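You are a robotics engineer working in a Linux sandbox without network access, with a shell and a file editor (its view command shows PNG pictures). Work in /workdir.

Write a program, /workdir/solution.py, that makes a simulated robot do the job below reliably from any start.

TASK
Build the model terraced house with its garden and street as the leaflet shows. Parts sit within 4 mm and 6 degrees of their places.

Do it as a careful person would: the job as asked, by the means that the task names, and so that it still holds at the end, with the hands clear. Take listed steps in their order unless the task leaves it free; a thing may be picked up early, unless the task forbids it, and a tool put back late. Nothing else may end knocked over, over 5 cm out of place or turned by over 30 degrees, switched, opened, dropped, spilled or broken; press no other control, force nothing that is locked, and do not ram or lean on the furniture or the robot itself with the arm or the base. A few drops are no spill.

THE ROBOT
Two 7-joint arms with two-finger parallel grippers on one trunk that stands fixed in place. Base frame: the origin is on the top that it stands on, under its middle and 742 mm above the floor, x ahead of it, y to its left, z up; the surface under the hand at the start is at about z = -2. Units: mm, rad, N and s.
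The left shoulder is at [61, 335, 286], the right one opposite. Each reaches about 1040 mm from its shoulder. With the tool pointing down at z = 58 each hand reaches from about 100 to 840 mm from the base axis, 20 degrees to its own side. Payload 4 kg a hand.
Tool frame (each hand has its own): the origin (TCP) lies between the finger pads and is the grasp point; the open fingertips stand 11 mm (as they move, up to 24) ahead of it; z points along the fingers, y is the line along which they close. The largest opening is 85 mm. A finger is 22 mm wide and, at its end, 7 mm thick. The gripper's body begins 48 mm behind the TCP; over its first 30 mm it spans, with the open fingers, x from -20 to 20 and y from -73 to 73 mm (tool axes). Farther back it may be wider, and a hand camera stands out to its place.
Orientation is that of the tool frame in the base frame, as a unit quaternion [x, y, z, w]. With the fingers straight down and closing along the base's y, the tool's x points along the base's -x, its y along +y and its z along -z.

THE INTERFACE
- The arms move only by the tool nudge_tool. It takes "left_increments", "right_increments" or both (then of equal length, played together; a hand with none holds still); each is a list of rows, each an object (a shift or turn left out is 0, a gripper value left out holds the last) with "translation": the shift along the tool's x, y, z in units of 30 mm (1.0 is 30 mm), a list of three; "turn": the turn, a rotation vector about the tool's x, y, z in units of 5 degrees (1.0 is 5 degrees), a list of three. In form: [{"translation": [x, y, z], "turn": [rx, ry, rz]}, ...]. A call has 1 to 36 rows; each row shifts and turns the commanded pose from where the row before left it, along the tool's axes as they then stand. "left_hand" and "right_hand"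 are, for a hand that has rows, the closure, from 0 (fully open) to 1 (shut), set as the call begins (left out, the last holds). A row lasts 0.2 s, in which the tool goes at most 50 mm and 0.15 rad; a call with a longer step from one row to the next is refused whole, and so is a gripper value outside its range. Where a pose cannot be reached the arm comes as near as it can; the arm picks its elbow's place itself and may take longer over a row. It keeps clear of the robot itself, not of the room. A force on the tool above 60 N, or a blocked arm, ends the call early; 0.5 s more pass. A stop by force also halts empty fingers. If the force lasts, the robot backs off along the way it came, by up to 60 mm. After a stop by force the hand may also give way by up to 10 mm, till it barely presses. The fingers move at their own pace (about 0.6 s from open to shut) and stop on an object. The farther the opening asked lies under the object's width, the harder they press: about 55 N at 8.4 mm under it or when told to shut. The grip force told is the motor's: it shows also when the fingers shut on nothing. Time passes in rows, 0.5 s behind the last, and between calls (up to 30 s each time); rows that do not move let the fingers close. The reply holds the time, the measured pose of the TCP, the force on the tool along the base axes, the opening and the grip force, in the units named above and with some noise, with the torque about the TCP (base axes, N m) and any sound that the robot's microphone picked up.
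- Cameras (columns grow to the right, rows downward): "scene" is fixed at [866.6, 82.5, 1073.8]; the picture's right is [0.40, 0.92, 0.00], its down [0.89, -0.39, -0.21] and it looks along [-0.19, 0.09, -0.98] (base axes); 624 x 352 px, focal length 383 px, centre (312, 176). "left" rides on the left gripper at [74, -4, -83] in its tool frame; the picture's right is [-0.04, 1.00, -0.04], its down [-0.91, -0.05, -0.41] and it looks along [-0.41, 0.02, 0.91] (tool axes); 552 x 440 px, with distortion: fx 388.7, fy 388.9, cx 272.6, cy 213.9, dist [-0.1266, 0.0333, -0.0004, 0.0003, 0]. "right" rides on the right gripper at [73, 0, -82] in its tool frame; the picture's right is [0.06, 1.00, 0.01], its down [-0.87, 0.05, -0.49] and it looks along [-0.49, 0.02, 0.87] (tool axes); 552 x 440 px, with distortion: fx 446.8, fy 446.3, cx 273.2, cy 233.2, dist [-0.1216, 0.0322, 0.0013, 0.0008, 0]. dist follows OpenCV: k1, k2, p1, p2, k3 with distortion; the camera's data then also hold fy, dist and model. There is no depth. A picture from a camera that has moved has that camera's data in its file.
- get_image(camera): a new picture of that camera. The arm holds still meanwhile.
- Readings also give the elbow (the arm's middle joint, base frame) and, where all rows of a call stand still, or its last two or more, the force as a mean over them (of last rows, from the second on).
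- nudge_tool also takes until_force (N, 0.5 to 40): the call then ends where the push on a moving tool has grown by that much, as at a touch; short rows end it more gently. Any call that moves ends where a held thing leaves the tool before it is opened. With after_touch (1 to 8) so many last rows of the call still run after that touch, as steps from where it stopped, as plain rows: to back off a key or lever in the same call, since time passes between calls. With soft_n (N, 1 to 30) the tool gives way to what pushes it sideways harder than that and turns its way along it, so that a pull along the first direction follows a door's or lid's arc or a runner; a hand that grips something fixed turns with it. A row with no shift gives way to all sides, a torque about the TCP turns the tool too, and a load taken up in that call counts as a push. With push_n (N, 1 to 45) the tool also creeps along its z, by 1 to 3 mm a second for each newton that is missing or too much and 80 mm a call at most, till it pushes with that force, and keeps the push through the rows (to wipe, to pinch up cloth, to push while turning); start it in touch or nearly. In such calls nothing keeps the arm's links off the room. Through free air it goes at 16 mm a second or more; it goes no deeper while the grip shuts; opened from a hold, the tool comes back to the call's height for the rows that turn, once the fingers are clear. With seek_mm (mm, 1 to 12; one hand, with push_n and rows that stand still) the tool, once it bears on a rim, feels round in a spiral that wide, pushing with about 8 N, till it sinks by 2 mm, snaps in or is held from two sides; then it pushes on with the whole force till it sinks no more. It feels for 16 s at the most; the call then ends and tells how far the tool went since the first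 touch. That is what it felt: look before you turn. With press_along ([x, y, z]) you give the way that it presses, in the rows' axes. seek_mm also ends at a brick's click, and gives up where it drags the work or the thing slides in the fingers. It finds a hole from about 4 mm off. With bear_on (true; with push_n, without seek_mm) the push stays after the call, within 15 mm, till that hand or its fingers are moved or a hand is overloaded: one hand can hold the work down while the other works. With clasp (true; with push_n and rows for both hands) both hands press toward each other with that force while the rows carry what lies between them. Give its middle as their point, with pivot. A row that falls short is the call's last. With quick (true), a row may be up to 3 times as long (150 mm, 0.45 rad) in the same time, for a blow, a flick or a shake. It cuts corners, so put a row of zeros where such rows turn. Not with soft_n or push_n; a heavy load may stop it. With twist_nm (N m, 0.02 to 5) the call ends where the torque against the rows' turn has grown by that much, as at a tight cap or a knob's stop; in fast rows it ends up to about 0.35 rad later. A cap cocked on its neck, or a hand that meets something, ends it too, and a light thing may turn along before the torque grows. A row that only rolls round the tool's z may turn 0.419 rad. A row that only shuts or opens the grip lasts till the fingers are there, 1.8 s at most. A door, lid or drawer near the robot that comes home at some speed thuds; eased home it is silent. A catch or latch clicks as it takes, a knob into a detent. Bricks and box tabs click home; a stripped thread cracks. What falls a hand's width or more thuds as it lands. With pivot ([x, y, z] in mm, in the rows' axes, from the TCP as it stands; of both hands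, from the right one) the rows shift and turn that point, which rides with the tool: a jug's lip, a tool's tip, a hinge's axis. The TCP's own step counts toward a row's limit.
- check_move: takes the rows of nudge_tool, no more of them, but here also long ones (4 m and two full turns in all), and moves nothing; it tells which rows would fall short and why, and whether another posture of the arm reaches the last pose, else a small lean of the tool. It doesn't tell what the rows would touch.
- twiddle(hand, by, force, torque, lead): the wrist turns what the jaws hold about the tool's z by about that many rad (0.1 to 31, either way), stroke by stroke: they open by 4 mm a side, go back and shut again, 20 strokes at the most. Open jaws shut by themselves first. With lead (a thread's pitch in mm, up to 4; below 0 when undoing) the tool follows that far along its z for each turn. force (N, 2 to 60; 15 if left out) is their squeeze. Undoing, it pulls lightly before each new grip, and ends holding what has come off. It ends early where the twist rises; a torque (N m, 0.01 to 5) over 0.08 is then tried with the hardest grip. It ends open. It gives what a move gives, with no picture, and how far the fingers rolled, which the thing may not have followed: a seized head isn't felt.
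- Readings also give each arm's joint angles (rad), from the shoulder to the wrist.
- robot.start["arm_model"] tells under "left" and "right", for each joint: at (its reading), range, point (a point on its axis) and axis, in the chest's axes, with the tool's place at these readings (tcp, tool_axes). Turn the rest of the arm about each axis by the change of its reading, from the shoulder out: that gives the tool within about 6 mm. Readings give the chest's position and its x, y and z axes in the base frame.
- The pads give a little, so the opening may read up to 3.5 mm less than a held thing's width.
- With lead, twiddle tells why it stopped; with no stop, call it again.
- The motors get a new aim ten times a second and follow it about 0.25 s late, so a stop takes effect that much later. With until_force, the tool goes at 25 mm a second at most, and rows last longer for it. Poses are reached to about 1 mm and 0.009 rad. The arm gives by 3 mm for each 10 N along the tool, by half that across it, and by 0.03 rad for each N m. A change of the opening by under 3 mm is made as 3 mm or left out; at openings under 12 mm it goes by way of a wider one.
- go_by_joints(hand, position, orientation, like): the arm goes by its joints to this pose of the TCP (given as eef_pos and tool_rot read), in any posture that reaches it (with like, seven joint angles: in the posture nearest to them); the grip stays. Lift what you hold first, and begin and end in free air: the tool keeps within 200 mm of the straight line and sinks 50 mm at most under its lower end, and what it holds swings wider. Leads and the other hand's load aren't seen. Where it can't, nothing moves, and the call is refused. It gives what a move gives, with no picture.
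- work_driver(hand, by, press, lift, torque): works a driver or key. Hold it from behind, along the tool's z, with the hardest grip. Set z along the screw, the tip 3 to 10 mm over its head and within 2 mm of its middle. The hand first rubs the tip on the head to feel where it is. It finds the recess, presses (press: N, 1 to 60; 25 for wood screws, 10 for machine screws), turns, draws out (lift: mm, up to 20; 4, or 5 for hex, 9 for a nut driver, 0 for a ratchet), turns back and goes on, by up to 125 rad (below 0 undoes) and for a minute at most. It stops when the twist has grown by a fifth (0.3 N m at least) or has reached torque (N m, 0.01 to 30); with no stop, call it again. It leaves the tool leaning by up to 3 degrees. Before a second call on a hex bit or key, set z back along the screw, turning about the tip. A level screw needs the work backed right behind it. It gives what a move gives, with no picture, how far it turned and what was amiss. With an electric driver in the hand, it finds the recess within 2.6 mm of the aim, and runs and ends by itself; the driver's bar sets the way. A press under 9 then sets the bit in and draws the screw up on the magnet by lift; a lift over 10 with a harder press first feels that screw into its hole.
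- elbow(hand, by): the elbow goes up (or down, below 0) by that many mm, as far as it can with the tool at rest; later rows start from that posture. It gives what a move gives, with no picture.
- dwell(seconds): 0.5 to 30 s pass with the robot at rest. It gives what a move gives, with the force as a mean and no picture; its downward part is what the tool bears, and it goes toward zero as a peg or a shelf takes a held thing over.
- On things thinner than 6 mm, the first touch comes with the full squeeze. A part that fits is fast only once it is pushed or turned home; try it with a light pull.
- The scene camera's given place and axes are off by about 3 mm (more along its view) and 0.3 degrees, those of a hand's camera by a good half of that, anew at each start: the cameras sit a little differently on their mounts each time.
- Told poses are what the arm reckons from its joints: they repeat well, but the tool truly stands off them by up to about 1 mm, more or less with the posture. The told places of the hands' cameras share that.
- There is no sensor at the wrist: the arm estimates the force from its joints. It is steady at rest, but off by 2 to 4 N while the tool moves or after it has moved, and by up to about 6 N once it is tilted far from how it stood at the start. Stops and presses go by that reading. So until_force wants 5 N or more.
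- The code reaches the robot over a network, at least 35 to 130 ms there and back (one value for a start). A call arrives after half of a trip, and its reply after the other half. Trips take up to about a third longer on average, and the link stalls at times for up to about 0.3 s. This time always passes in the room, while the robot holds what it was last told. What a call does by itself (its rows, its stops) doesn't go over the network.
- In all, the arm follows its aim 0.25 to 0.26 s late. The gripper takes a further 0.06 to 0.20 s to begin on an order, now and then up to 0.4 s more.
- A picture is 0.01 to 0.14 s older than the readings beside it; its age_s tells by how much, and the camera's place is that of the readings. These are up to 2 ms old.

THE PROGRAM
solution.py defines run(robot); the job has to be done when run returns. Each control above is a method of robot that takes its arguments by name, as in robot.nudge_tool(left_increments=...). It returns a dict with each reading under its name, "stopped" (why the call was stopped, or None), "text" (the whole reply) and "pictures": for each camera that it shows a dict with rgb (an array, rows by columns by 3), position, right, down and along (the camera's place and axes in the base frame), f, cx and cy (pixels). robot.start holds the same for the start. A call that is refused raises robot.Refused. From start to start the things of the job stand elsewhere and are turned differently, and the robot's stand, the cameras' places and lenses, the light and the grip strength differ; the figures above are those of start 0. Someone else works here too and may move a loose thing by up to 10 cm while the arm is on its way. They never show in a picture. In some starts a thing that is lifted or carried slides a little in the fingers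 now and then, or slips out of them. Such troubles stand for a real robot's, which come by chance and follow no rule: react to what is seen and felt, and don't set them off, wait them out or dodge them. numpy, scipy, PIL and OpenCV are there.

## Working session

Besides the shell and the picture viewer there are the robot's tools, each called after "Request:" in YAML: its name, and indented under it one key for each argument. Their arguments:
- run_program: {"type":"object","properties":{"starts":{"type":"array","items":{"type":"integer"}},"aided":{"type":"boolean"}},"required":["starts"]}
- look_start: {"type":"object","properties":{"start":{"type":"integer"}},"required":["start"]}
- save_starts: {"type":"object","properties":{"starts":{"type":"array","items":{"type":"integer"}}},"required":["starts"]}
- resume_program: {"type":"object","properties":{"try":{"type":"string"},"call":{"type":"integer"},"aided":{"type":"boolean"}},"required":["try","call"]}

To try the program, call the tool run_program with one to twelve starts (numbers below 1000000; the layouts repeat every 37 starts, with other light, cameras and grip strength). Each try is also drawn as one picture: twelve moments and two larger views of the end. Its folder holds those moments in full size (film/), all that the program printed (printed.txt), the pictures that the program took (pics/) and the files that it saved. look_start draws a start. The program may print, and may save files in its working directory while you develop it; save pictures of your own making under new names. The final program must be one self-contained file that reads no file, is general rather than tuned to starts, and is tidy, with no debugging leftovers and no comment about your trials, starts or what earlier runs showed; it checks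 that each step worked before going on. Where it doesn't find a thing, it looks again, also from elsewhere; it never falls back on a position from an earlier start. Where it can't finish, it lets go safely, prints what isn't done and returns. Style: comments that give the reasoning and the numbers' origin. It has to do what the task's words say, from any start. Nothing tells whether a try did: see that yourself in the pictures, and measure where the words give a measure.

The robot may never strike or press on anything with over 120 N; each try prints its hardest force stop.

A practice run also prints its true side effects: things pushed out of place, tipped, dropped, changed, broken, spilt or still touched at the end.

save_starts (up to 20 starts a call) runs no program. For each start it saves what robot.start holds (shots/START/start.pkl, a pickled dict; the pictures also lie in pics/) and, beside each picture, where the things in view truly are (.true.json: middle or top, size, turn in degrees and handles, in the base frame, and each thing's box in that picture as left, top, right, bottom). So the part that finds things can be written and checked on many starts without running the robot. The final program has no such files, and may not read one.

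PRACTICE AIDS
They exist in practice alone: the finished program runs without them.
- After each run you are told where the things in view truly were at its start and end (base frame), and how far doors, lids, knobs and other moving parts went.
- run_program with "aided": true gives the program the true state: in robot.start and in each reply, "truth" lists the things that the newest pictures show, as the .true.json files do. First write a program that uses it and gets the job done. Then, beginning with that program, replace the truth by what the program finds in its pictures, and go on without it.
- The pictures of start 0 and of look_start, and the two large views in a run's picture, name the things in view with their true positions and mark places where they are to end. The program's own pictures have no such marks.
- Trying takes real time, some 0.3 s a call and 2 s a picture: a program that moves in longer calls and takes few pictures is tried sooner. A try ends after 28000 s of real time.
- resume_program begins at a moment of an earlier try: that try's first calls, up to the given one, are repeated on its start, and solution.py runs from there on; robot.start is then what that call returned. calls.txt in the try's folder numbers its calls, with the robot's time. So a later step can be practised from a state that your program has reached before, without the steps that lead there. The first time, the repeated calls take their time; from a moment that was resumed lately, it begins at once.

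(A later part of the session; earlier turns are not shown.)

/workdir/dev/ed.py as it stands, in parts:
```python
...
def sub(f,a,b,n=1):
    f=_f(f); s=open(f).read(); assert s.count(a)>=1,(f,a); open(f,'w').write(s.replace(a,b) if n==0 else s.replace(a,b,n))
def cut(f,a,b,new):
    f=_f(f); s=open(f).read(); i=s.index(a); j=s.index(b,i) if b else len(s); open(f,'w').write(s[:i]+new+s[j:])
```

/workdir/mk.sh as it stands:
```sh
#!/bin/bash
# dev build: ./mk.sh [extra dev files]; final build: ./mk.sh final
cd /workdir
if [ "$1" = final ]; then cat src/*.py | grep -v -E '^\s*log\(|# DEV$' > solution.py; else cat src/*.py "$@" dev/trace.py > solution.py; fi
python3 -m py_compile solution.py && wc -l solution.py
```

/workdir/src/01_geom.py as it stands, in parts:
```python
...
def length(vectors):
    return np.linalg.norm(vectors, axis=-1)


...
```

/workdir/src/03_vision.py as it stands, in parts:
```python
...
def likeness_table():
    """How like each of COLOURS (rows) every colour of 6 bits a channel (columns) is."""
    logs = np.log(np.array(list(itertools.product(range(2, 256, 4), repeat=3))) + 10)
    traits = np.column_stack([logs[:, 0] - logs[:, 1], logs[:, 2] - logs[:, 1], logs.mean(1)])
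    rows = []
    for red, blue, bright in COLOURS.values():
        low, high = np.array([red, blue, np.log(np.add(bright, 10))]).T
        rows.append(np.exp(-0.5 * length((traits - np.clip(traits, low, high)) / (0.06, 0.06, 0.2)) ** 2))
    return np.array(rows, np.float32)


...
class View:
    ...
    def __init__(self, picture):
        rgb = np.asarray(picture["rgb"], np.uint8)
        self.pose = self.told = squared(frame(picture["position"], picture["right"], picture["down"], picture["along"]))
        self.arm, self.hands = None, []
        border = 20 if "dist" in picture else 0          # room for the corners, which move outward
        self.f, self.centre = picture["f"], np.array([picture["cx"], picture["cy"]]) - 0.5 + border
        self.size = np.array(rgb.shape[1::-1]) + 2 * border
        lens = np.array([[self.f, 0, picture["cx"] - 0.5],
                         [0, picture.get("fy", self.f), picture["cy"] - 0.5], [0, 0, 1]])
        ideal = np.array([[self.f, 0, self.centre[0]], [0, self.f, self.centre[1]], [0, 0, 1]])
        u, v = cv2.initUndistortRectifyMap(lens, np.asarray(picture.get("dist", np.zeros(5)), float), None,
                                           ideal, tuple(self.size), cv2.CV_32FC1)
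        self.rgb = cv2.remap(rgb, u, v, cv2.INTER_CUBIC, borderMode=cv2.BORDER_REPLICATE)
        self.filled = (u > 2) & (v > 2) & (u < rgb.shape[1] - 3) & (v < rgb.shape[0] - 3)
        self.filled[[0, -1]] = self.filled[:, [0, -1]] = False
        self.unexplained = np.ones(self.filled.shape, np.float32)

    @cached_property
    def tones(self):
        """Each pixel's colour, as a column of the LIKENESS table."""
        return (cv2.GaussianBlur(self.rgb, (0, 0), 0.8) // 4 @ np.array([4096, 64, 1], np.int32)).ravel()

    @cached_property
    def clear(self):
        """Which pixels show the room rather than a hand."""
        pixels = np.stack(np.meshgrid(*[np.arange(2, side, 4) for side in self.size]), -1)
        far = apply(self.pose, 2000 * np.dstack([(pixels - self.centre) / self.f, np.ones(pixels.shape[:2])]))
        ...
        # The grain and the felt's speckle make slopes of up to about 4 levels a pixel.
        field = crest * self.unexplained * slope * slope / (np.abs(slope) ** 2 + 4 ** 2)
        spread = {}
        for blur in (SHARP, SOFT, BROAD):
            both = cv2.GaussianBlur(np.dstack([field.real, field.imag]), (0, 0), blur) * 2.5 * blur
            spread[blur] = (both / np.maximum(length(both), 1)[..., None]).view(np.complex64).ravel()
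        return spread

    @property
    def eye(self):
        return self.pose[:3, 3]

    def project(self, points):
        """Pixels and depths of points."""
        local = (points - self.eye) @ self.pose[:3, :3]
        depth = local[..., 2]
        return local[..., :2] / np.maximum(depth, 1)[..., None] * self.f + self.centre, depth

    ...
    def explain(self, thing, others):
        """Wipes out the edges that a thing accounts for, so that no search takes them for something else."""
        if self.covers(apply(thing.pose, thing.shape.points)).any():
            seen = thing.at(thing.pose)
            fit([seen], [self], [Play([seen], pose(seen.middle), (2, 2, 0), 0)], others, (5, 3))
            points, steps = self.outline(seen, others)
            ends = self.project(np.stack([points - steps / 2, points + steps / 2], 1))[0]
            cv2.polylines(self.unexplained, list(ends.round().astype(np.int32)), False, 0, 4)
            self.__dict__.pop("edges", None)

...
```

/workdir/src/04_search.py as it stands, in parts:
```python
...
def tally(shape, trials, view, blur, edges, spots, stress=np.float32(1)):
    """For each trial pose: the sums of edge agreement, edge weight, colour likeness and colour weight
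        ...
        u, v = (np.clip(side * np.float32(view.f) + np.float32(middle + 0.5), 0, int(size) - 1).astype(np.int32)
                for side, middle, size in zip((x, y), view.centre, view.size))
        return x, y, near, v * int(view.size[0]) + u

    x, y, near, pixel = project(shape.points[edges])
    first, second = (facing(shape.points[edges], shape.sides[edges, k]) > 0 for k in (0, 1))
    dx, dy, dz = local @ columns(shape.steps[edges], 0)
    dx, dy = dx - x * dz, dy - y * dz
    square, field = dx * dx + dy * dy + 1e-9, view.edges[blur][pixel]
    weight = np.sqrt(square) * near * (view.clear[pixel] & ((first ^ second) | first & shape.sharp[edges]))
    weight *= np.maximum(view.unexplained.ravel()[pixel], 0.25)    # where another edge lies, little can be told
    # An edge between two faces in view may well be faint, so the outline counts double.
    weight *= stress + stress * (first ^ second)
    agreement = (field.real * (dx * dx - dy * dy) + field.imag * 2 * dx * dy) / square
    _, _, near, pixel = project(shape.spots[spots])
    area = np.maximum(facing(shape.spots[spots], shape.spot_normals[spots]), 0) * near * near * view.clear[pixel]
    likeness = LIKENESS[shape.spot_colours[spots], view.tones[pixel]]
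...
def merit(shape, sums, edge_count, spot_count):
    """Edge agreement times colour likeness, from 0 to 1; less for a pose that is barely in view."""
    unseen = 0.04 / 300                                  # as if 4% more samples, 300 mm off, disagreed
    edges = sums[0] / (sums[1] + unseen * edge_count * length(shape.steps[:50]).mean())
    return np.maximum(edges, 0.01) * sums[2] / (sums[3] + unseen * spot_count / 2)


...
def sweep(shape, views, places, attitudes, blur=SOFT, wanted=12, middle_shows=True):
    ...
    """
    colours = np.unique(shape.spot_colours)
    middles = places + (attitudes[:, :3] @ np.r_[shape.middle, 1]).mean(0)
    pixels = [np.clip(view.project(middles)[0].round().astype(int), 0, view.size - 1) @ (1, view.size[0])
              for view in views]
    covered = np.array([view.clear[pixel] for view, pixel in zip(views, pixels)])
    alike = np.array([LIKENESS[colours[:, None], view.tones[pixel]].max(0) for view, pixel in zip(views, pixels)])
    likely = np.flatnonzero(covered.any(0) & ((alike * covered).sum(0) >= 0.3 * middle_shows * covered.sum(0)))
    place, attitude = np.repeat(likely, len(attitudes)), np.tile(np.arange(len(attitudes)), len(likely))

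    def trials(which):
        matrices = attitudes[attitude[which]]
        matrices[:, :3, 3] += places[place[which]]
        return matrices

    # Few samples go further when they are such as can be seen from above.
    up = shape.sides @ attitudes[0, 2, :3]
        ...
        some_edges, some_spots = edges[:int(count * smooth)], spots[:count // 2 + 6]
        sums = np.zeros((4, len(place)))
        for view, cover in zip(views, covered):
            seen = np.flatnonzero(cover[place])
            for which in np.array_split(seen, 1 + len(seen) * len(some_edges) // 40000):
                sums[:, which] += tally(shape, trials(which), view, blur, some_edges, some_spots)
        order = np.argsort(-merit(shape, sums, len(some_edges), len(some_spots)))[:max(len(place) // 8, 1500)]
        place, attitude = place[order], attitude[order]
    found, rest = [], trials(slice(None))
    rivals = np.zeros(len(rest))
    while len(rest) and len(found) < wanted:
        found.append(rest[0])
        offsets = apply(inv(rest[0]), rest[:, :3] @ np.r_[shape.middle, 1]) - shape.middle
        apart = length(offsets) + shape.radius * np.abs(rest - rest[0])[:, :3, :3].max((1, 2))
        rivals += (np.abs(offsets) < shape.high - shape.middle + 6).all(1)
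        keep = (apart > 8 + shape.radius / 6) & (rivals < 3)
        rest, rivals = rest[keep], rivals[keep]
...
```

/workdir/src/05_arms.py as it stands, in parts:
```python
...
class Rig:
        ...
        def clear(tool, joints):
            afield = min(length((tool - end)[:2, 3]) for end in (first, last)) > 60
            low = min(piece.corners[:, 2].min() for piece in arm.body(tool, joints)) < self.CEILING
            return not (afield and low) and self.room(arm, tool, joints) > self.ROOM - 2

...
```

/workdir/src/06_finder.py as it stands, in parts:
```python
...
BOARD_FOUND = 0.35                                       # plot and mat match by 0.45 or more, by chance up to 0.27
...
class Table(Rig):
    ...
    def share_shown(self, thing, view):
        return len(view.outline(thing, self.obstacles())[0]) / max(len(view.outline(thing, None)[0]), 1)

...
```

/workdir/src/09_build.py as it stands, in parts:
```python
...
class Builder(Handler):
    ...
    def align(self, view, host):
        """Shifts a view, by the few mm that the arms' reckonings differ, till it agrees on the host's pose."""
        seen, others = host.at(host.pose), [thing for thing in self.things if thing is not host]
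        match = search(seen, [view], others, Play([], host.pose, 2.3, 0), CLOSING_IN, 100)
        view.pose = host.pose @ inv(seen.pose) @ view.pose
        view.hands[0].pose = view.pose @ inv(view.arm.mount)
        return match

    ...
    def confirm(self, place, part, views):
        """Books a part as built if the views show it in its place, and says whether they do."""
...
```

```bash
cd /workdir && cat src/09_build.py
```

```text
# ---------------------------------------------------------------------------------------------
# The build
# ---------------------------------------------------------------------------------------------

class Place(NamedTuple):
    """Where a part goes on the plot or the roof, and the top of the grooves or pegs that take it."""
    name: str
    position: tuple
    entry: float
    host: str = "plot"
    heading: float = 0.0


def storey(height, front, back):
    return [*[Place("plain wall", (side * HALF_FRONT, HOUSE_Y, height), POST_TOP, heading=np.pi / 2) for side in (1, -1)],
            Place(front, (0, HOUSE_Y - HALF_SIDE, height), POST_TOP), Place(back, (0, HOUSE_Y + HALF_SIDE, height), POST_TOP)]


# The leaflet's steps 2 to 10. Of step 3 the path comes first, while there is room beside it.
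LEAFLET = [
    *storey(0, "door wall", "yard wall"),
    Place("path", (*PATH, 0), SHORT_PEG),
    Place("bay window", (*BAY, 0), LONG_PEG),
    Place("bay roof", (*BAY, 46), LONG_PEG),
    *storey(WALL_HEIGHT, "window wall", "window wall"),
    Place("roof", (0, HOUSE_Y, POST_TOP - PLUG), POST_TOP),
    Place("stack", (CHIMNEY_X, 0, CHIMNEY_Z), CHIMNEY_PEG, "roof"),
    *[Place("pot", (CHIMNEY_X, side, CHIMNEY_Z + 24), CHIMNEY_PEG, "roof") for side in (-11, 11)],
    *[Place("railing", (*where, 0), SHORT_PEG) for where in RAILINGS],
    Place("tree", (*TREE, 0), SHORT_PEG),
    Place("pillar box", (*PILLAR_BOX, 0), SHORT_PEG),
    Place("lamp", (*LAMP, 0), SHORT_PEG),
]


class Builder(Handler):
    """Fetches the parts and puts them in their places."""

    HOVER, POISE = 18.0, 3.0                             # mm over the pegs or grooves for the first and last look
    IN_PLACE = 0.45                                      # of the usual match; the house's shade lowers it to 0.7
    # Offsets (mm) to try in turn, in rounds with a new side view each. Grooves and holes take a part that is
    # 0.8 mm off. The first figure is along the camera's line of sight, where a measure is least sure.
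    NUDGES = ([(0, 0), (0, 0), (1.3, 0), (-1.3, 0)],
              [(0, 0), (0, 1.1), (0, -1.1), (2.6, 0), (-2.6, 0)],
              [(0, 0), (1.3, 1.2), (-1.3, -1.2), (1.3, -1.2), (-1.3, 1.2), (0, 2.2), (0, -2.2)])

    def __init__(self, robot):
        super().__init__(robot)
        self.tried_grips, self.tried_sights = [], []     # in this step; a new attempt prefers others

    def host(self, place):
        return next(thing for thing in self.things if thing.name == place.host)

    def goal(self, place):
        return self.host(place).pose @ pose(np.array(place.position) * self.scale, place.heading * Z)

    def depth(self, place):
        """How far a part goes down its pegs or grooves."""
        return (place.entry - place.position[2]) * self.scale

    # --- Measuring a part against its place ---

    def watch(self, arm, tools, focus):
        """Brings the other hand's camera to where it sees the load and the focus points from the side, clear of
        this arm at all of these poses."""
        watcher, target, things = self.other(arm), focus.mean(0), self.obstacles()
        postures = arm.follow(arm.joints, tools) or [arm.joints] * len(tools)
        pieces = [piece for tool, joints in zip(tools, postures) for piece in arm.body(tool, joints)]
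        part, own_sight, options = pieces[3], unit(target - (tools[0] @ arm.mount)[:3, 3]), []
        points, steps = apply(part.pose, part.shape.points[:120]), rotate(part.pose, part.shape.steps[:120])
        for bearing, rise in itertools.product(np.arange(0, 360, 15) * DEG, np.array([22, 32, 42, 55]) * DEG):
            out = np.cos(rise) * np.array([np.cos(bearing), np.sin(bearing), np.tan(rise)])
            seen = [in_sight(target + 300 * out, some, part, things + pieces[:3]) for some in (focus, points)]
            # The hand's own camera cannot tell a shift along its line of sight: this one is to see edges that do.
            telling = seen[1] * (unit(np.cross(steps, out)) @ own_sight) ** 2
            poor = -1.5 * seen[0].mean() - 7 * np.sqrt(telling.mean())
            poor += sum(0.7 * (out @ sight > 0.95) for sight in self.tried_sights)
            for distance, roll in itertools.product((210, 260, 320, 390), (0, 1, -1)):
                # The camera hangs upside down, which keeps the wrist high.
                post = watcher.looking(target + distance * out, target, roll * np.cross(out, Z) - Z)
                if watcher.stretch(post) < -15:
                    low = max(self.CEILING - watcher.hand(post, WIDEST).corners[:, 2].min(), 0)
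                    options.append((poor + distance / 250 + rise / 2 + 0.15 * abs(roll) + low / 80, out, post))
        for cost, out, post in sorted(options, key=lambda option: option[0]):
            hand = watcher.hand(post)
            if (hand.gap(things, 30) >= 30 and hand.gap(pieces, 50) >= 50 and watcher.strain([post], things) < 0.5
                    and all(piece.gap(pieces, 50) >= 50 for piece in watcher.body(post, watcher.postures([post])[0]))
                    and self.travel(watcher, post)):
                log("  watch", round(cost, 2), (post @ watcher.mount)[:3, 3] - target)
                self.move(watcher, [watcher.pose])
                self.tried_sights.append(out)
                return
        dump(self, "watch", arm=arm.side, tools=tools, focus=focus)  # DEV
        raise Mishap(f"the other hand cannot get a view of the {part.name}")

    def carry_along(self, host, before):
        """Moves what is built on a host as the host has moved."""
        for part in [part for part, place in self.built.items() if place.host == host.name]:
            was, part.pose = part.pose, host.pose @ inv(before) @ part.pose
            self.carry_along(part, was)

    def align(self, view, host):
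        """Shifts a view, by the few mm that the arms' reckonings differ, till it agrees on the host's pose."""
        seen, others = host.at(host.pose), [thing for thing in self.things if thing is not host]
        match = search(seen, [view], others, Play([], host.pose, 2.3, 0), CLOSING_IN, 100)
        view.pose = host.pose @ inv(seen.pose) @ view.pose
        view.hands[0].pose = view.pose @ inv(view.arm.mount)
        return match

    def both_views(self, arm, host):
        """Views from this hand and the other. The host is put where this hand sees it."""
        own, side, before = self.picture(arm), self.picture(self.other(arm)), host.pose
        match = search(host, [own], self.things, Play([], pose(arm.pose[:3, 3]), (1.8, 1.8, 0), (0, 0, 0.4)), CLOSING_IN, 80)
        self.carry_along(host, before)
        if match + self.align(side, host) < BOARD_FOUND:
            raise Mishap(f"the {host.name} is not where it was")
        return own, side

    def look_at_house(self):
        """Returns views from all round above the plot, and finds the plot again if it has been moved."""
        plot, before = self.plot, self.plot.pose
        views = self.look_round(plot.middle, 200)
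        match = search(plot, views, self.things, Play([], plot.pose, (2, 2, 0.4), (0, 0, 0.5)), CLOSING_IN)
        log("  house", views[0].n, round(match, 2), (plot.pose - before)[:3, 3])
        if match < BOARD_FOUND:
            moved = self.find_large("plot", views, before[:3, 3] + plot.shape.low * Z, (130, 130), 6)
            moved.pose = raised(squared(moved.pose), before[2, 3] - moved.pose[2, 3])
            if search(moved, views, [], Play([], moved.pose, (2, 2, 0), (0, 0, 0.5)), CLOSING_IN) > match:
                plot.pose = moved.pose
        self.carry_along(plot, before)
        return views

    def measure(self, arm, host, focus):
        """Finds how the load sits in the fingers and where its place is. Both are taken from the same two
        pictures, so that the cameras' and the arms' own errors cancel."""
        part, spot, pinch = arm.load, pose(focus.mean(0)), backed(arm.pose, 8 - fingertip(arm.width))
        part.pose, gripped = arm.pose @ arm.hold, arm.pose @ arm.grip
        was, first = gripped, host.pose  # DEV
        views = own, side = self.both_views(arm, host)
        # Flat pads let a part slide and pivot between them; only a round one can also tilt toward either.
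        wobble, guesses, before = 0.7 * (part.name in ROUND), [], host.pose
        # Mostly a part sits as it was gripped. It is taken to have slid, downward or outward, only where that
        # matches clearly better.
        slides = [(mm * way, 1.6, handicap) for mm, handicap in ((4.5, 0.88), (11, 0.8)) for way in (-Z, arm.pose[:3, 2])]
        for slide, spread, handicap in [(0 * Z, 0.7, 1.0), *slides]:
            guess = part.at(pose(slide) @ gripped)
            play = Play([part], pinch, (spread, 0.25, spread), (wobble, spread, wobble))
            search(guess, views, self.obstacles(), play, CLOSING_IN, 100)
            guesses.append((handicap * sum(likelihood(guess, [view], self.obstacles()) for view in views), guess, play))
        _, guess, play = max(guesses, key=lambda guess: guess[0])
        part.pose = guess.pose
        # The models' sizes are good to a quarter of a millimetre, which is too coarse to tell distances by.
        fit([part, host], views, [play, Play([part], part.pose, 0, 0, 0.25 / part.shape.radius),
                                  Play([host], spot, (1.5, 1.5, 0.4), (0, 0, 0.5)),
                                  Play([own], pinch, 0.2, 0.03), Play([side], spot, 1.0, 0.1)],
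            self.things, (3, 2, 2, 1.5, 1.5), focus)
        part.pose = squared(part.pose)
        log("  measure", own.n, "part", (part.pose - was)[:3, 3], turn_between(was, part.pose) / DEG, "host", (host.pose - first)[:3, 3], round(turn_between(first, host.pose)[2] / DEG, 2), "side", apply(side.pose @ inv(side.arm.pose @ side.arm.mount), spot[:3, 3]) - spot[:3, 3], "g", np.array([g[0] for g in guesses]), "m", np.array([likelihood(t, [v], self.things) for t in (part, host) for v in views]))
        arm.hold = inv(arm.pose) @ part.pose
        self.carry_along(host, before)
        snap(self, views, [part, host])  # DEV

    def confirm(self, place, part, views):
        """Books a part as built if the views show it in its place, and says whether they do."""
        trial = part.at(self.goal(place))
        search(trial, views, self.obstacles(part), Play([], pose(trial.middle), 0.8, 0.3), (SOFT, SOFT, SHARP), 60)
        log("  in place", part.name, views[0].n, round(self.judge(trial, views, part), 2), (trial.pose - self.goal(place))[:3, 3])
        snap(self, views, [part], trial.pose)  # DEV
        self.built.pop(part, None)
        if self.judge(trial, views, part) > self.IN_PLACE:
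            self.built[part], part.pose = place, self.goal(place)
        return part in self.built

    # --- One step of the leaflet ---

    def seat(self, arm, place, stance, nudges):
        """Carries the load to its place, lines it up, and lowers it; where it bears too early, it tries again
        with each of the nudges to the side. Says whether the part went home."""
        part, host, depth = arm.load, self.host(place), self.depth(place)
        way_round = min(symmetries(part.name),
                        key=lambda way: length(turn_between(self.goal(place) @ way, stance.tool @ stance.hold)))

        def target(height=0.0):
            return raised(self.goal(place) @ way_round, height)

        def tool(height):
            return target(height) @ inv(arm.hold)

        foot = part.shape.corners[part.shape.corners[:, 2] < 0.1]
        focus = np.vstack([apply(target(depth + gap), foot[::1 + len(foot) // 8]) for gap in (0.5, 4)])
        self.go(arm, tool(depth + self.HOVER))
        self.watch(arm, [tool(depth + 4), tool(depth + self.HOVER), tool(0)], focus)
        self.measure(arm, host, focus)
        ahead = unit((focus.mean(0) - apply(arm.pose, CAMERA)) * (1, 1, 0))
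        for forward, aside in nudges:
            for _ in range(3):                           # till two measurings in a row agree
                poised = tool(depth + self.POISE)
                self.move(arm, line(arm.pose, poised, 5) + [poised], until_force=8)
                self.measure(arm, host, focus)
                if near(poised @ arm.hold, target(depth + self.POISE), 1.2, 1 + 40 / part.shape.radius):
                    break
            self.settle(arm, pose(forward * ahead + aside * np.cross(Z, ahead)) @ tool(depth + self.POISE))
            log("  off", (arm.pose @ arm.hold - target(depth + self.POISE))[:3, 3], turn_between(target(), arm.pose @ arm.hold) / DEG)
            short, before = self.lower(arm, target()), depth - 2
            while 3 < short < before - 2:                # it has gone in, and merely rubs
                short, before = self.lower(arm, target()), short
            if -3.5 < short < min(4.5, depth / 2):
                return True
            self.move(arm, line(arm.pose, raised(arm.pose, depth + 8 - short), 5))
        return False

    def fetch(self, place):
        """Picks up the handiest part for a place. Returns the arm and its stance at the place."""
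        for _ in range(5):
            parts = [part for part in self.loose() if part.name == place.name]
            if not parts:
                self.find_anywhere()
                raise Mishap(f"no {place.name} is to be found")
            placing = self.access(parts[0], self.goal(place), self.depth(place) + self.HOVER)
            placing.shun(self.tried_grips)
            ideal = best_grip(self.arms, placing)
            if not ideal:
                raise Unfinished(f"no hand gets at the place of the {place.name}")
            plans = {part: best_grip(self.arms, placing, self.access(part, part.pose, self.LIFT), least=ideal.cost + 3.5)
                     for part in parts}
            self.part = part = min(parts, key=lambda part: plans[part].cost if plans[part] else np.inf)
            if not self.review(plans[part].arm if plans[part] else self.nearer_arm(part.middle), part):
                self.clear_away()
            elif plans[part]:
                _, arm, (down, up) = plans[part]
                log(" plan", arm.side, part.middle, "w", round(up.width), "tip", apply(inv(up.hold), fingertip(up.width) * Z), "cost", round(up.cost, 2), round(down.cost, 2), "z", down.tool[:3, 2])
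                self.tried_grips.append(inv(up.hold))
                self.take(arm, part, up)
                return arm, down
            else:
                passed = place.name.endswith("wall") and self.hand_over(part, placing)
                if passed:
                    return passed
                if not (self.restage(part, placing, ideal.cost + 3) or self.make_room(part)):
                    raise Mishap(f"no hand can bring the {place.name} to its place")
                self.clear_away()
        raise Mishap(f"the {place.name} does not stay put")

    def attempt(self, place):
        """Fetches a part, seats it, lets it go and makes sure that it stays."""
        arm, stance = self.fetch(place)
        if not any(self.seat(arm, place, stance, nudges) for nudges in self.NUDGES):
            raise Mishap(f"the {place.name} does not go in")
        self.let_go(arm, stance.opening)
        if not self.confirm(place, self.part, self.both_views(arm, self.host(place))):
            raise Mishap(f"the {place.name} is not to be seen in its place")
        self.clear_away()

    def recover(self, place):
        """Takes stock after a mishap: finds again the plot, the part that it befell and whatever that has upset."""
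        if self.part in self.loose():                    # it is not in mid-air, wherever it left the fingers
            self.part.pose = raised(self.part.pose, (self.on_ground(self.part.corners) - self.part.corners)[:, 2].max())
        self.clear_away()
        views = self.look_at_house()
        if self.part in self.loose() and self.part.name == place.name and self.past_rim(self.part.middle, self.plot) < 0:
            self.confirm(place, self.part, views)
        self.empty_hands()
        if self.part in self.loose():
            self.review(self.nearer_arm(self.part.middle), self.part, lost=True)
            self.clear_away()

    def step(self, place, strayed=None):
        """Puts a part in its place, beginning afresh after each mishap. `strayed` is one that was there before."""
        self.part, self.tried_grips, self.tried_sights, trouble = strayed, [], [], None
        for _ in range(8):
            try:
                if trouble or strayed:
                    self.recover(place)
                log("==", place.name)
                dump(self, "step")  # DEV
                if self.part not in self.built:
                    self.attempt(place)
                return
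            except (Mishap, self.robot.Refused) as mishap:
                log("MISHAP", mishap)
                trouble = mishap
        raise Unfinished(trouble)

    def inspect(self):
        """Looks the house over, and puts back what has come off its pegs."""
        views = self.look_at_house()
        for part, place in list(self.built.items()):
            if max(self.share_shown(part, view) for view in views) > 0.6 and not self.confirm(place, part, views):
                self.step(place, part)

    def build(self):
        try:
            self.survey()
            for place in LEAFLET:
                if place in self.built.values(): continue  # DEV
                self.step(place)
            self.inspect()
        except (Unfinished, self.robot.Refused) as trouble:
            left = ", ".join(place.name for place in LEAFLET if place not in self.built.values())
            print(f"Not finished: {trouble}. Not in place: {left}.")
            with contextlib.suppress(Mishap, self.robot.Refused):
                self.empty_hands()
        else:
            print("The house is built.")


def run(robot):
    Builder(robot).build()
```

```bash
cd /workdir && cat dev/ed.py && cat dev/p6.py && cat dev/p3.py && cat dev/topple.py && cat tmp/t.py && cat rs.sh && cat dev/par.sh
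```

```text
import glob
def _f(f): return glob.glob(f'/workdir/src/0{f}_*.py')[0] if isinstance(f,int) else f
def sub(f,a,b,n=1):
    f=_f(f); s=open(f).read(); assert s.count(a)>=1,(f,a); open(f,'w').write(s.replace(a,b) if n==0 else s.replace(a,b,n))
def cut(f,a,b,new):
    f=_f(f); s=open(f).read(); i=s.index(a); j=s.index(b,i) if b else len(s); open(f,'w').write(s[:i]+new+s[j:])
import lib
from lib import *
for a in sys.argv[1:]:
    run,c=a.split(':'); r=Run(run); r.load(c); g=r.g; place=[p for p in LEAFLET if p not in g.built.values()][0]
    part=min([p for p in g.loose() if p.name==place.name],key=lambda p:p.pose[2,2]); A=g.access(part,part.pose,30); pl=best_grip(g.arms,A)
    P=g.access(part,g.goal(place),g.depth(place)+18); ideal=best_grip(g.arms,P); both=best_grip(g.arms,P,A)
    print(a,part.middle,part.pose[:3,2],'pick',pl and round(pl.cost,2),'ideal',round(ideal.cost,2),ideal.stances[0].width,'both',both and round(both.cost,2))
    for att in (pose(-part.pose[:3,3])@part.pose,np.eye(4)):
        for st in list(g.stages(part,att))[:6]:
            S=g.access(part,st,30); p1=best_grip(g.arms,A,S); p2=best_grip(g.arms,P,S); print('  ',st[:3,3],st[:3,0],st[:3,2],p1 and round(p1.cost,2),p2 and round(p2.cost,2))
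# planner on toppled parts: python3 p3.py RUN names
from lib import *
import lib,re
lib.log=lambda *a:None
class Done(Exception): pass
r=Run(sys.argv[1]); g=r.g; seen=set(); rnd=np.random.default_rng(int(sys.argv[3]) if len(sys.argv)>3 else 0)
for f in sorted(glob.glob(r.dir+'/step_*'),key=lambda f:int(f.split('_')[-1][:-4])):
    r.load(f.split('/')[-1][:-4]); k=len(g.built); pl=LEAFLET[k]
    if k in seen or not re.search(sys.argv[2],pl.name): continue
    seen.add(k); print(k,pl.name,end=': ')
    for trial in range(6):
        r.load(f.split('/')[-1][:-4]); ps=[t for t in g.loose() if t.name==pl.name]; p=ps[0]
        for q in ps[1:]: q.name='x'
        A=fallen_attitudes(p.name); A=[A[0]] if 'wall' in p.name else A; home=p.middle
        for _ in range(300):
            w=spun(p.shape,A[trial%len(A)],2*np.pi,3); p.pose=pose(g.on_ground(home+rnd.normal(size=3)*(20+_)))@w[rnd.integers(len(w))]; g.set_on_ground(p)
            if p.at(raised(p.pose,2)).gap(g.obstacles(p),2)>1 and p.corners[:,2].min()<g.mat.pose[2,3]+1: break
        def take(arm,part,up): raise Done(sys._getframe(1).f_code.co_name[:4]+' %.1f'%up.cost)
        g.take=take; g.review=lambda *a,**k:True; g.tried_grips=[]; t0=time.time()
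        try: g.fetch(pl)
        except Done as e: print(e,end='')
        except (Mishap,Unfinished) as e: print('FAIL',p.middle.round(),p.pose[:3,2].round(1),end='')
        print(' (%ds)'%(time.time()-t0),end='; ',flush=True)
    print()

# dev: topple some parts on purpose, to practise the recovery
_take=Handler.take; _done=set()
def _take2(self,arm,part,stance):
    k=len(self.built)
    if k in _done or k not in TOPPLE: return _take(self,arm,part,stance)
    _done.add(k); self.LIFT=8.0
    try: _take(self,arm,part,stance)
    finally: del self.LIFT
    P=arm.pose@arm.hold; rnd=np.random.default_rng(int(abs(P[0,3])*10))
    ax=P[:3,0] if 'wall' in part.name else arm.pose[:3,1]
    ang={'pot':45,'pillar box':32,'tree':20,'lamp':20}.get(part.name,8)
    T=pose(P[:3,3]+(0 if 'wall' in part.name else 8)*Z,rnd.choice([-1,1])*ang*DEG*ax)@pose(-P[:3,3])@arm.pose
    self.move(arm,line(arm.pose,T,5)+[T],until_force=8); arm.unload(); self.set_width(arm,stance.opening)
    self.move(arm,line(arm.pose,raised(arm.pose,40),20)); log('TOPPLED')
    raise Mishap('toppled on purpose')
Handler.take=_take2
TOPPLE=(0,2,8,9,13,17,18,19)
#!/bin/bash
# ./rs.sh RUN CALL [dev files]: build a solution that resumes from step_CALL.pkl of that run
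cd /workdir; R=$1; C=$2; shift; shift
python3 - <<PY
import base64,re
src=open('dev/lib.py').read(); a=src.index('def restore'); b=src.index('class Run')
blob=base64.b64encode(open('runs/$R/step_$C.pkl','rb').read())
open('tmp/resume.py','w').write('\n'+src[a:b]+f'''
def _survey(self):
    import base64,pickle
    restore(self,pickle.loads(base64.b64decode({blob!r}))); _S['c']+=$C
    for a in self.arms: a.read(self.robot.start)
Table.survey=_survey
_init=Rig.__init__
def _rig(self,robot):
    for c in ('left','right'): robot.start['pictures'][c]=robot.get_image(camera=c)['pictures'][c]
    _pk.dump(robot.start,open('start.pkl','wb'))
    _init(self,robot)
Rig.__init__=_rig
''')
PY
./mk.sh tmp/resume.py "$@"
#!/bin/bash
# par.sh script.py args... : split the args over two processes
cd /workdir/dev; S=$1; shift; A=(); B=(); i=0; for r in "$@"; do if ((i++%2)); then B+=($r); else A+=($r); fi; done
python3 $S "${A[@]}" > ../tmp/o1.txt 2>&1 & python3 $S "${B[@]}" > ../tmp/o2.txt 2>&1; wait; cat ../tmp/o1.txt ../tmp/o2.txt | sed 's/np.float64//g; s/array//g' | tr -s ' '
```

```bash
cd /workdir && cat dev/p4.py dev/f9.py dev/trace.py; ls runs | tail -30; du -sh runs; df -h . | tail -1
```

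```text
# python3 p4.py RUN:CALL[:name]... : does fetch find a plan from that step dump?
import lib
from lib import *
class Done(Exception): pass
def tk(self,arm,part,st):
    t=inv(st.hold); print('   TAKE',part.name,arm.side,'w',round(st.width,1),'open',round(st.opening),'tip',apply(t,fingertip(st.width)*Z),'z',st.tool[:3,2],'skew',round(np.arcsin(min(abs(t[1,1]),1))/DEG)); raise Done
Handler.take=tk; Table.review=lambda *a,**k:True
for a in sys.argv[1:]:
    run,c=a.split(':'); r=Run(run); r.load('step_'+c); g=r.g; place=[p for p in LEAFLET if p not in g.built.values()][0]
    t0=time.time(); print(a,place.name)
    try: g.fetch(place)
    except (Done,Mishap) as e: print('  ',repr(e),round(time.time()-t0))
import lib, resource
from lib import *
def lg(*a): print(str(a)[:60],resource.getrusage(0).ru_maxrss//1000,'MB',round(time.process_time()),flush=True)
lib.log=lg
r=Run(sys.argv[1]); g=r.g; V=[r.view(i) for i in range(3,21)]; g.measure_kit(V); lg('kit')
g.missing=[name for name,(count,_) in KIT.items() for _ in range(count)]
g.find_parts(V,g.all_over(100),False)

# ---- development only ----
import pickle as _pk, time as _tm, traceback as _tb
np.set_printoptions(precision=2,suppress=True,linewidth=200,legacy='1.25')
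_T0=_tm.time(); _S={'n':0,'t':0,'c':0,'truth':None}
def log(*a):
    with open('log.txt','a') as f: print(f"[{_S['c']} {_S['t']:.0f}s]",*a,file=f)
class _Spy:
    def __init__(s,r): s.r=r; s.start=r.start; s.Refused=r.Refused
    def __getattr__(s,n):
        def call(**k):
            r=getattr(s.r,n)(**k); _S['c']+=1; _S['t']=r.get('time_s',_S['t']); _S['truth']=r.get('truth',_S['truth']); _S['last']=r
            if n!='get_image':
                h=k.get('hand') or ('left' if 'left_increments' in k else 'right')
                with open('moves.txt','a') as f: print(_S['c'],_S['t'],n[:5],h[0],len(k.get(h+'_increments',[])),{a:b for a,b in k.items() if not isinstance(b,list)},r[h+'_eef_pos'],'F',r[h+'_ft_force'],'w',r[h+'_width'],r[h+'_grasp_force'],'q',np.array(r[h+'_joint angles']),r['stopped'] or '',[l for l in r['text'].split('\n') if 'sound' in l or 'heard' in l] or '',file=f)
            return r
        return call
_pic=Rig.picture
def _picture(self,arm=None):
    v=_pic(self,arm); r=_S['last']; v.n=_S['n']
    _pk.dump(dict(pictures=r['pictures'],truth=r.get('truth'),pose=v.pose,call=_S['c'],**state(self)),open(f"pic_{_S['n']:03d}.pkl",'wb')); _S['n']+=1
    return v
Rig.picture=_picture
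def snap(g,views,things,at=None):
    _pk.dump(dict(views=[(v.n,v.pose) for v in views],things=[(t.name,at if at is not None and t is things[0] else t.pose) for t in g.things],drawn=[g.things.index(t) for t in things],scale=g.scale),open(f"snap_{views[0].n:03d}.pkl",'wb'))
def state(g):
    return dict(things=[(t.name,t.pose) for t in g.things],scale=g.scale,built2=[(g.things.index(a),LEAFLET.index(b)) for a,b in g.built.items()],merits=[t.merit for t in g.things],aside=g.left.aside,missing=g.missing,
        arms={a.side:dict(pose=a.pose,width=a.width,joints=a.joints,hold=a.hold,grip=a.grip,mount=a.mount,load=a.load and g.things.index(a.load)) for a in g.arms})
def dump(g,tag,**k): _pk.dump(dict(**state(g),**k),open(f"{tag}_{_S['c']}.pkl",'wb'))
_run=run
def run(robot):
    _pk.dump(robot.start,open('start.pkl','wb')); _S['truth']=robot.start.get('truth')
    try: _run(_Spy(robot))
    except Exception: log(_tb.format_exc()); print(_tb.format_exc()[-90:])
    print(f"real {_tm.time()-_T0:.0f} cpu {_tm.process_time():.0f} sim {_S['t']:.0f} pics {_S['n']}")
012_start40
013_start40
014_start37
014_start38
014_start40
015_start38
016_start38
017_start38
018_start38
018_start42
019_start37
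019_start38
019_start39
019_start40
020_start39
021_start38
022_start37
022_start41
022_start42
022_start43
023_start74
023_start76
023_start78
023_start79
023_start80
023_start81
023_start82
023_start83
023_start84
023_start85
6.6G	runs
/dev/vda        252G  8.1G   74G  10% /
```

```bash
cd /workdir/dev && cp -r ../src ../tmp/src023 && cat > /tmp/e.py <<'EOF'
from ed import *
cut(4,'''    place, attitude = np.repeat(likely''','''    found, rest = [], trials''','''    left = np.arange(len(likely) * len(attitudes), dtype=np.int32)    # each stands for a place and an attitude

    def trials(which):
        matrices = attitudes[which % len(attitudes)]
        matrices[:, :3, 3] += places[likely[which // len(attitudes)]]
        return matrices

    def merits(which, edges, spots):
        sums, matrices = np.zeros((4, len(which)), np.float32), trials(which)
        for view, seen in zip(views, covered[:, likely[which // len(attitudes)]]):
            if seen.any():
                sums[:, seen] += tally(shape, matrices[seen], view, blur, edges, spots)
        return merit(shape, sums, len(edges), len(spots)).astype(np.float32)

    # Few samples go further when they are such as can be seen from above.
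    up = shape.sides @ attitudes[0, 2, :3]
    upper_edges = np.flatnonzero((up.max(1) > -0.1) & (shape.sharp | (up.min(1) < 0.4)))
    upper_spots = np.flatnonzero(shape.spot_normals @ attitudes[0, 2, :3] > -0.1)
    smooth = 1 / (0.12 + shape.sharp[upper_edges].mean())    # of a smooth surface's edges few are outline
    for count in (16, 48, 150):
        if count == 150 or len(left) >= 150000 / count:
            samples = upper_edges[:int(count * smooth)], upper_spots[:count // 2 + 6]
            left.sort()                                  # neighbours share their views
            batches = np.array_split(left, 1 + len(left) * len(samples[0]) // 40000)
            order = np.argsort(np.concatenate([-merits(batch, *samples) for batch in batches]))
            left = left[order[:max(len(left) // 8, 1500)]]
''')
sub(4,"found, rest = [], trials(slice(None))","found, rest = [], trials(left)")
# lazy edges per blur
cut(3,'''    @cached_property
    def edges(self):''','''    @property
    def eye''','''    def edges(self, blur):
        """The edges near each pixel: their strength times exp(2i * their angle)."""
        if blur not in self.blurred:
            image = cv2.GaussianBlur(16 * np.sqrt(self.rgb.astype(np.float32) + 10), (0, 0), 0.8)
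            slope = (cv2.Sobel(image, -1, 0, 1) - 1j * cv2.Sobel(image, -1, 1, 0)) / 8
            slope = np.sqrt((slope * slope).sum(2))
            crest = cv2.Canny((-100 * slope.imag).astype(np.int16), (100 * slope.real).astype(np.int16),
                              100, 100, L2gradient=True) > 0
            # The grain and the felt's speckle make slopes of up to about 4 levels a pixel.
            field = crest * self.unexplained * slope * slope / (np.abs(slope) ** 2 + 4 ** 2)
            both = cv2.GaussianBlur(np.dstack([field.real, field.imag]), (0, 0), blur) * 2.5 * blur
            self.blurred[blur] = (both / np.maximum(length(both), 1)[..., None]).view(np.complex64).ravel()
        return self.blurred[blur]

''')
sub(3,'''        self.unexplained = np.ones(self.filled.shape, np.float32)''','''        self.unexplained, self.blurred = np.ones(self.filled.shape, np.float32), {}''')
sub(3,'''self.__dict__.pop("edges", None)''','''self.blurred.clear()''')
sub(4,"view.edges[blur][pixel]","view.edges(blur)[pixel]")
sub(3,"np.array(list(itertools.product(range(2, 256, 4), repeat=3))) + 10","4 * np.indices((64, 64, 64)).reshape(3, -1).T + 2 + 10")
# roof hides the plot
sub(9,'''        if match + self.align(side, host) < BOARD_FOUND:
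''','''        hidden = 0.6 * (self.part.name == "roof")        # it fills this hand's picture, and shades the plot
        if match + self.align(side, host) < BOARD_FOUND * (1 - hidden):
''')
sub(9,"def confirm(self, place, part, views):","def confirm(self, place, part, views, least=IN_PLACE):")
sub(9,"> self.IN_PLACE:","> least:")
sub(9,'''            if max(self.share_shown(part, view) for view in views) > 0.6 and not self.confirm(place, part, views):
''','''            # Each part has been seen in its place from close by, so a fainter match will do from up here.
            if max(self.share_shown(part, view) for view in views) > 0.6 and not self.confirm(place, part, views, 0.3):
''')
EOF
python3 /tmp/e.py && cd .. && ./mk.sh && cd dev && time python3 f9.py 023_start80
```

```text
Traceback (most recent call last):
  File "/tmp/e.py", line 1, in <module>
    from ed import *
ModuleNotFoundError: No module named 'ed'
```

```bash
cd /workdir && for r in runs/023_start{74,76,78,79,81,82,83,85}; do echo -n "$r: "; tac $r/log.txt | awk '/house/{exit} {print}' | tac | grep "in place" | sed -E 's/.*in place ([a-z ]+) [0-9]+ ([0-9.]+).*/\1 \2/' | tr '\n' ';'; echo; done; grep -n "in place path" runs/023_start*/log.txt | sed -E 's/runs.023_start([0-9]+).*in place path/\1/'
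```

```text
runs/023_start74: path 0.76;bay roof 0.94;roof 1.02;stack 0.89;pot 1.11;pot 1.12;railing 0.92;railing 0.95;tree 1.19;pillar box 0.91;lamp 1.31;
runs/023_start76: path 0.55;bay roof 0.84;roof 0.98;stack 0.96;pot 1.04;pot 1.12;railing 0.87;railing 0.76;tree 1.14;pillar box 0.84;lamp 1.29;
runs/023_start78: path 0.45;bay roof 0.84;roof 1.04;stack 0.89;pot 1.12;pot 1.11;railing 0.78;railing 0.75;tree 1.19;pillar box 0.91;lamp 1.36;
runs/023_start79: path 0.55;bay roof 0.86;roof 0.98;stack 0.96;pot 1.09;pot 1.1;railing 0.89;railing 0.86;tree 1.14;pillar box 0.91;lamp 1.2;
runs/023_start81: 
runs/023_start82: path 0.5;bay roof 0.76;roof 1.07;stack 0.89;pot 1.03;pot 1.09;railing 0.82;railing 0.76;tree 1.21;pillar box 0.9;lamp 1.23;
runs/023_start83: path 0.56;bay roof 0.91;roof 1.04;stack 0.99;pot 1.04;pot 1.06;railing 0.99;railing 0.98;tree 1.23;pillar box 0.57;lamp 1.27;
runs/023_start85: path 0.8;bay roof 0.89;roof 1.05;stack 0.97;pot 1.12;pot 1.19;railing 0.9;railing 0.95;tree 1.3;pillar box 0.82;lamp 1.31;
74 61 1.02 [ 0.22  0.2  -0.31]
74 198 0.76 [1.   0.65 0.54]
76 59 0.88 [ 0.01  0.32 -0.21]
76 185 0.55 [0.09 0.31 1.59]
78 61 0.91 [ 0.16 -0.42 -0.01]
78 185 0.45 [-0.01 -0.04 -0.17]
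79 59 1.02 [-0.82  0.54 -0.09]
79 194 0.55 [-0.61  0.24  0.53]
81 63 0.94 [-0.2  -0.46  0.43]
81 189 0.44 [-0.05 -0.46  1.38]
81 194 0.41 [-0.03 -0.53  0.25]
82 59 0.84 [-0.56 -0.48 -0.39]
82 187 0.5 [-0.3  -0.27 -0.23]
83 61 1.06 [ 0.01 -0.    0.42]
83 217 0.56 [ 0.15 -0.25  1.28]
84 85 0.89 [-0.01 -0.01 -0.01]
85 65 1.06 [0.49 0.82 0.08]
85 241 0.8 [0.29 0.55 0.85]
```

```bash
cd /workdir/dev && PYTHONPATH=. python3 /tmp/e.py && cd .. && ./mk.sh && cd dev && time python3 f9.py 023_start80 | cut -c1-110
```

```text
2199 solution.py
('kit',) 331 MB 8
('  find', 'roof', (array([403.36, 273.38,  43.75]), array([ 337 MB 38
('  find', 'long wall', (array([ 612.34, -192.56,   32.64]), 337 MB 46
('  find', 'long wall', (array([ 493.29, -193.68,   33.3 ]), 337 MB 54
('  find', 'long wall', (array([ 539.67, -183.96,   32.48]), 337 MB 61
('  find', 'long wall', (array([ 421.99, -190.79,   32.41]), 337 MB 76
('  find', 'plain wall', (array([ 603.54, -357.53,   32.31]) 337 MB 80
('  find', 'plain wall', (array([ 536.15, -350.29,   31.86]) 337 MB 84
('  find', 'plain wall', (array([ 404.73, -343.61,   32.68]) 337 MB 93
('  find', 'plain wall', (array([ 506.21, -332.3 ,   32.04]) 337 MB 104
('  find', 'bay window', (array([554.06, 191.38,  23.5 ]), a 337 MB 109
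('  find', 'bay roof', (array([666.04,  13.5 ,   5.52]), arr 337 MB 112
('  find', 'railing', (array([682.27, 131.09,  16.2 ]), arra 337 MB 115
('  find', 'railing', (array([683.73, 341.96,  17.26]), arra 337 MB 118
('  find', 'pillar box', (array([479.43, 364.89,  20.92]), a 337 MB 119
('  find', 'stack', (array([587.02, 344.21,  13.1 ]), array( 337 MB 121
('  find', 'path', (array([630.87, 449.51,   6.94]), array([ 337 MB 124
('  find', 'tree', (array([571.64, 389.99,  36.53]), array([ 337 MB 125
('  find', 'lamp', (array([483.37, 407.88,  41.91]), array([ 337 MB 127
('  find', 'pot', (array([ 677.92, -254.23,   10.7 ]), array 337 MB 129
('  find', 'pot', (array([621.51, 207.27,  11.13]), array([0 337 MB 130
real	2m6.359s
user	2m9.089s
sys	0m0.675s
```

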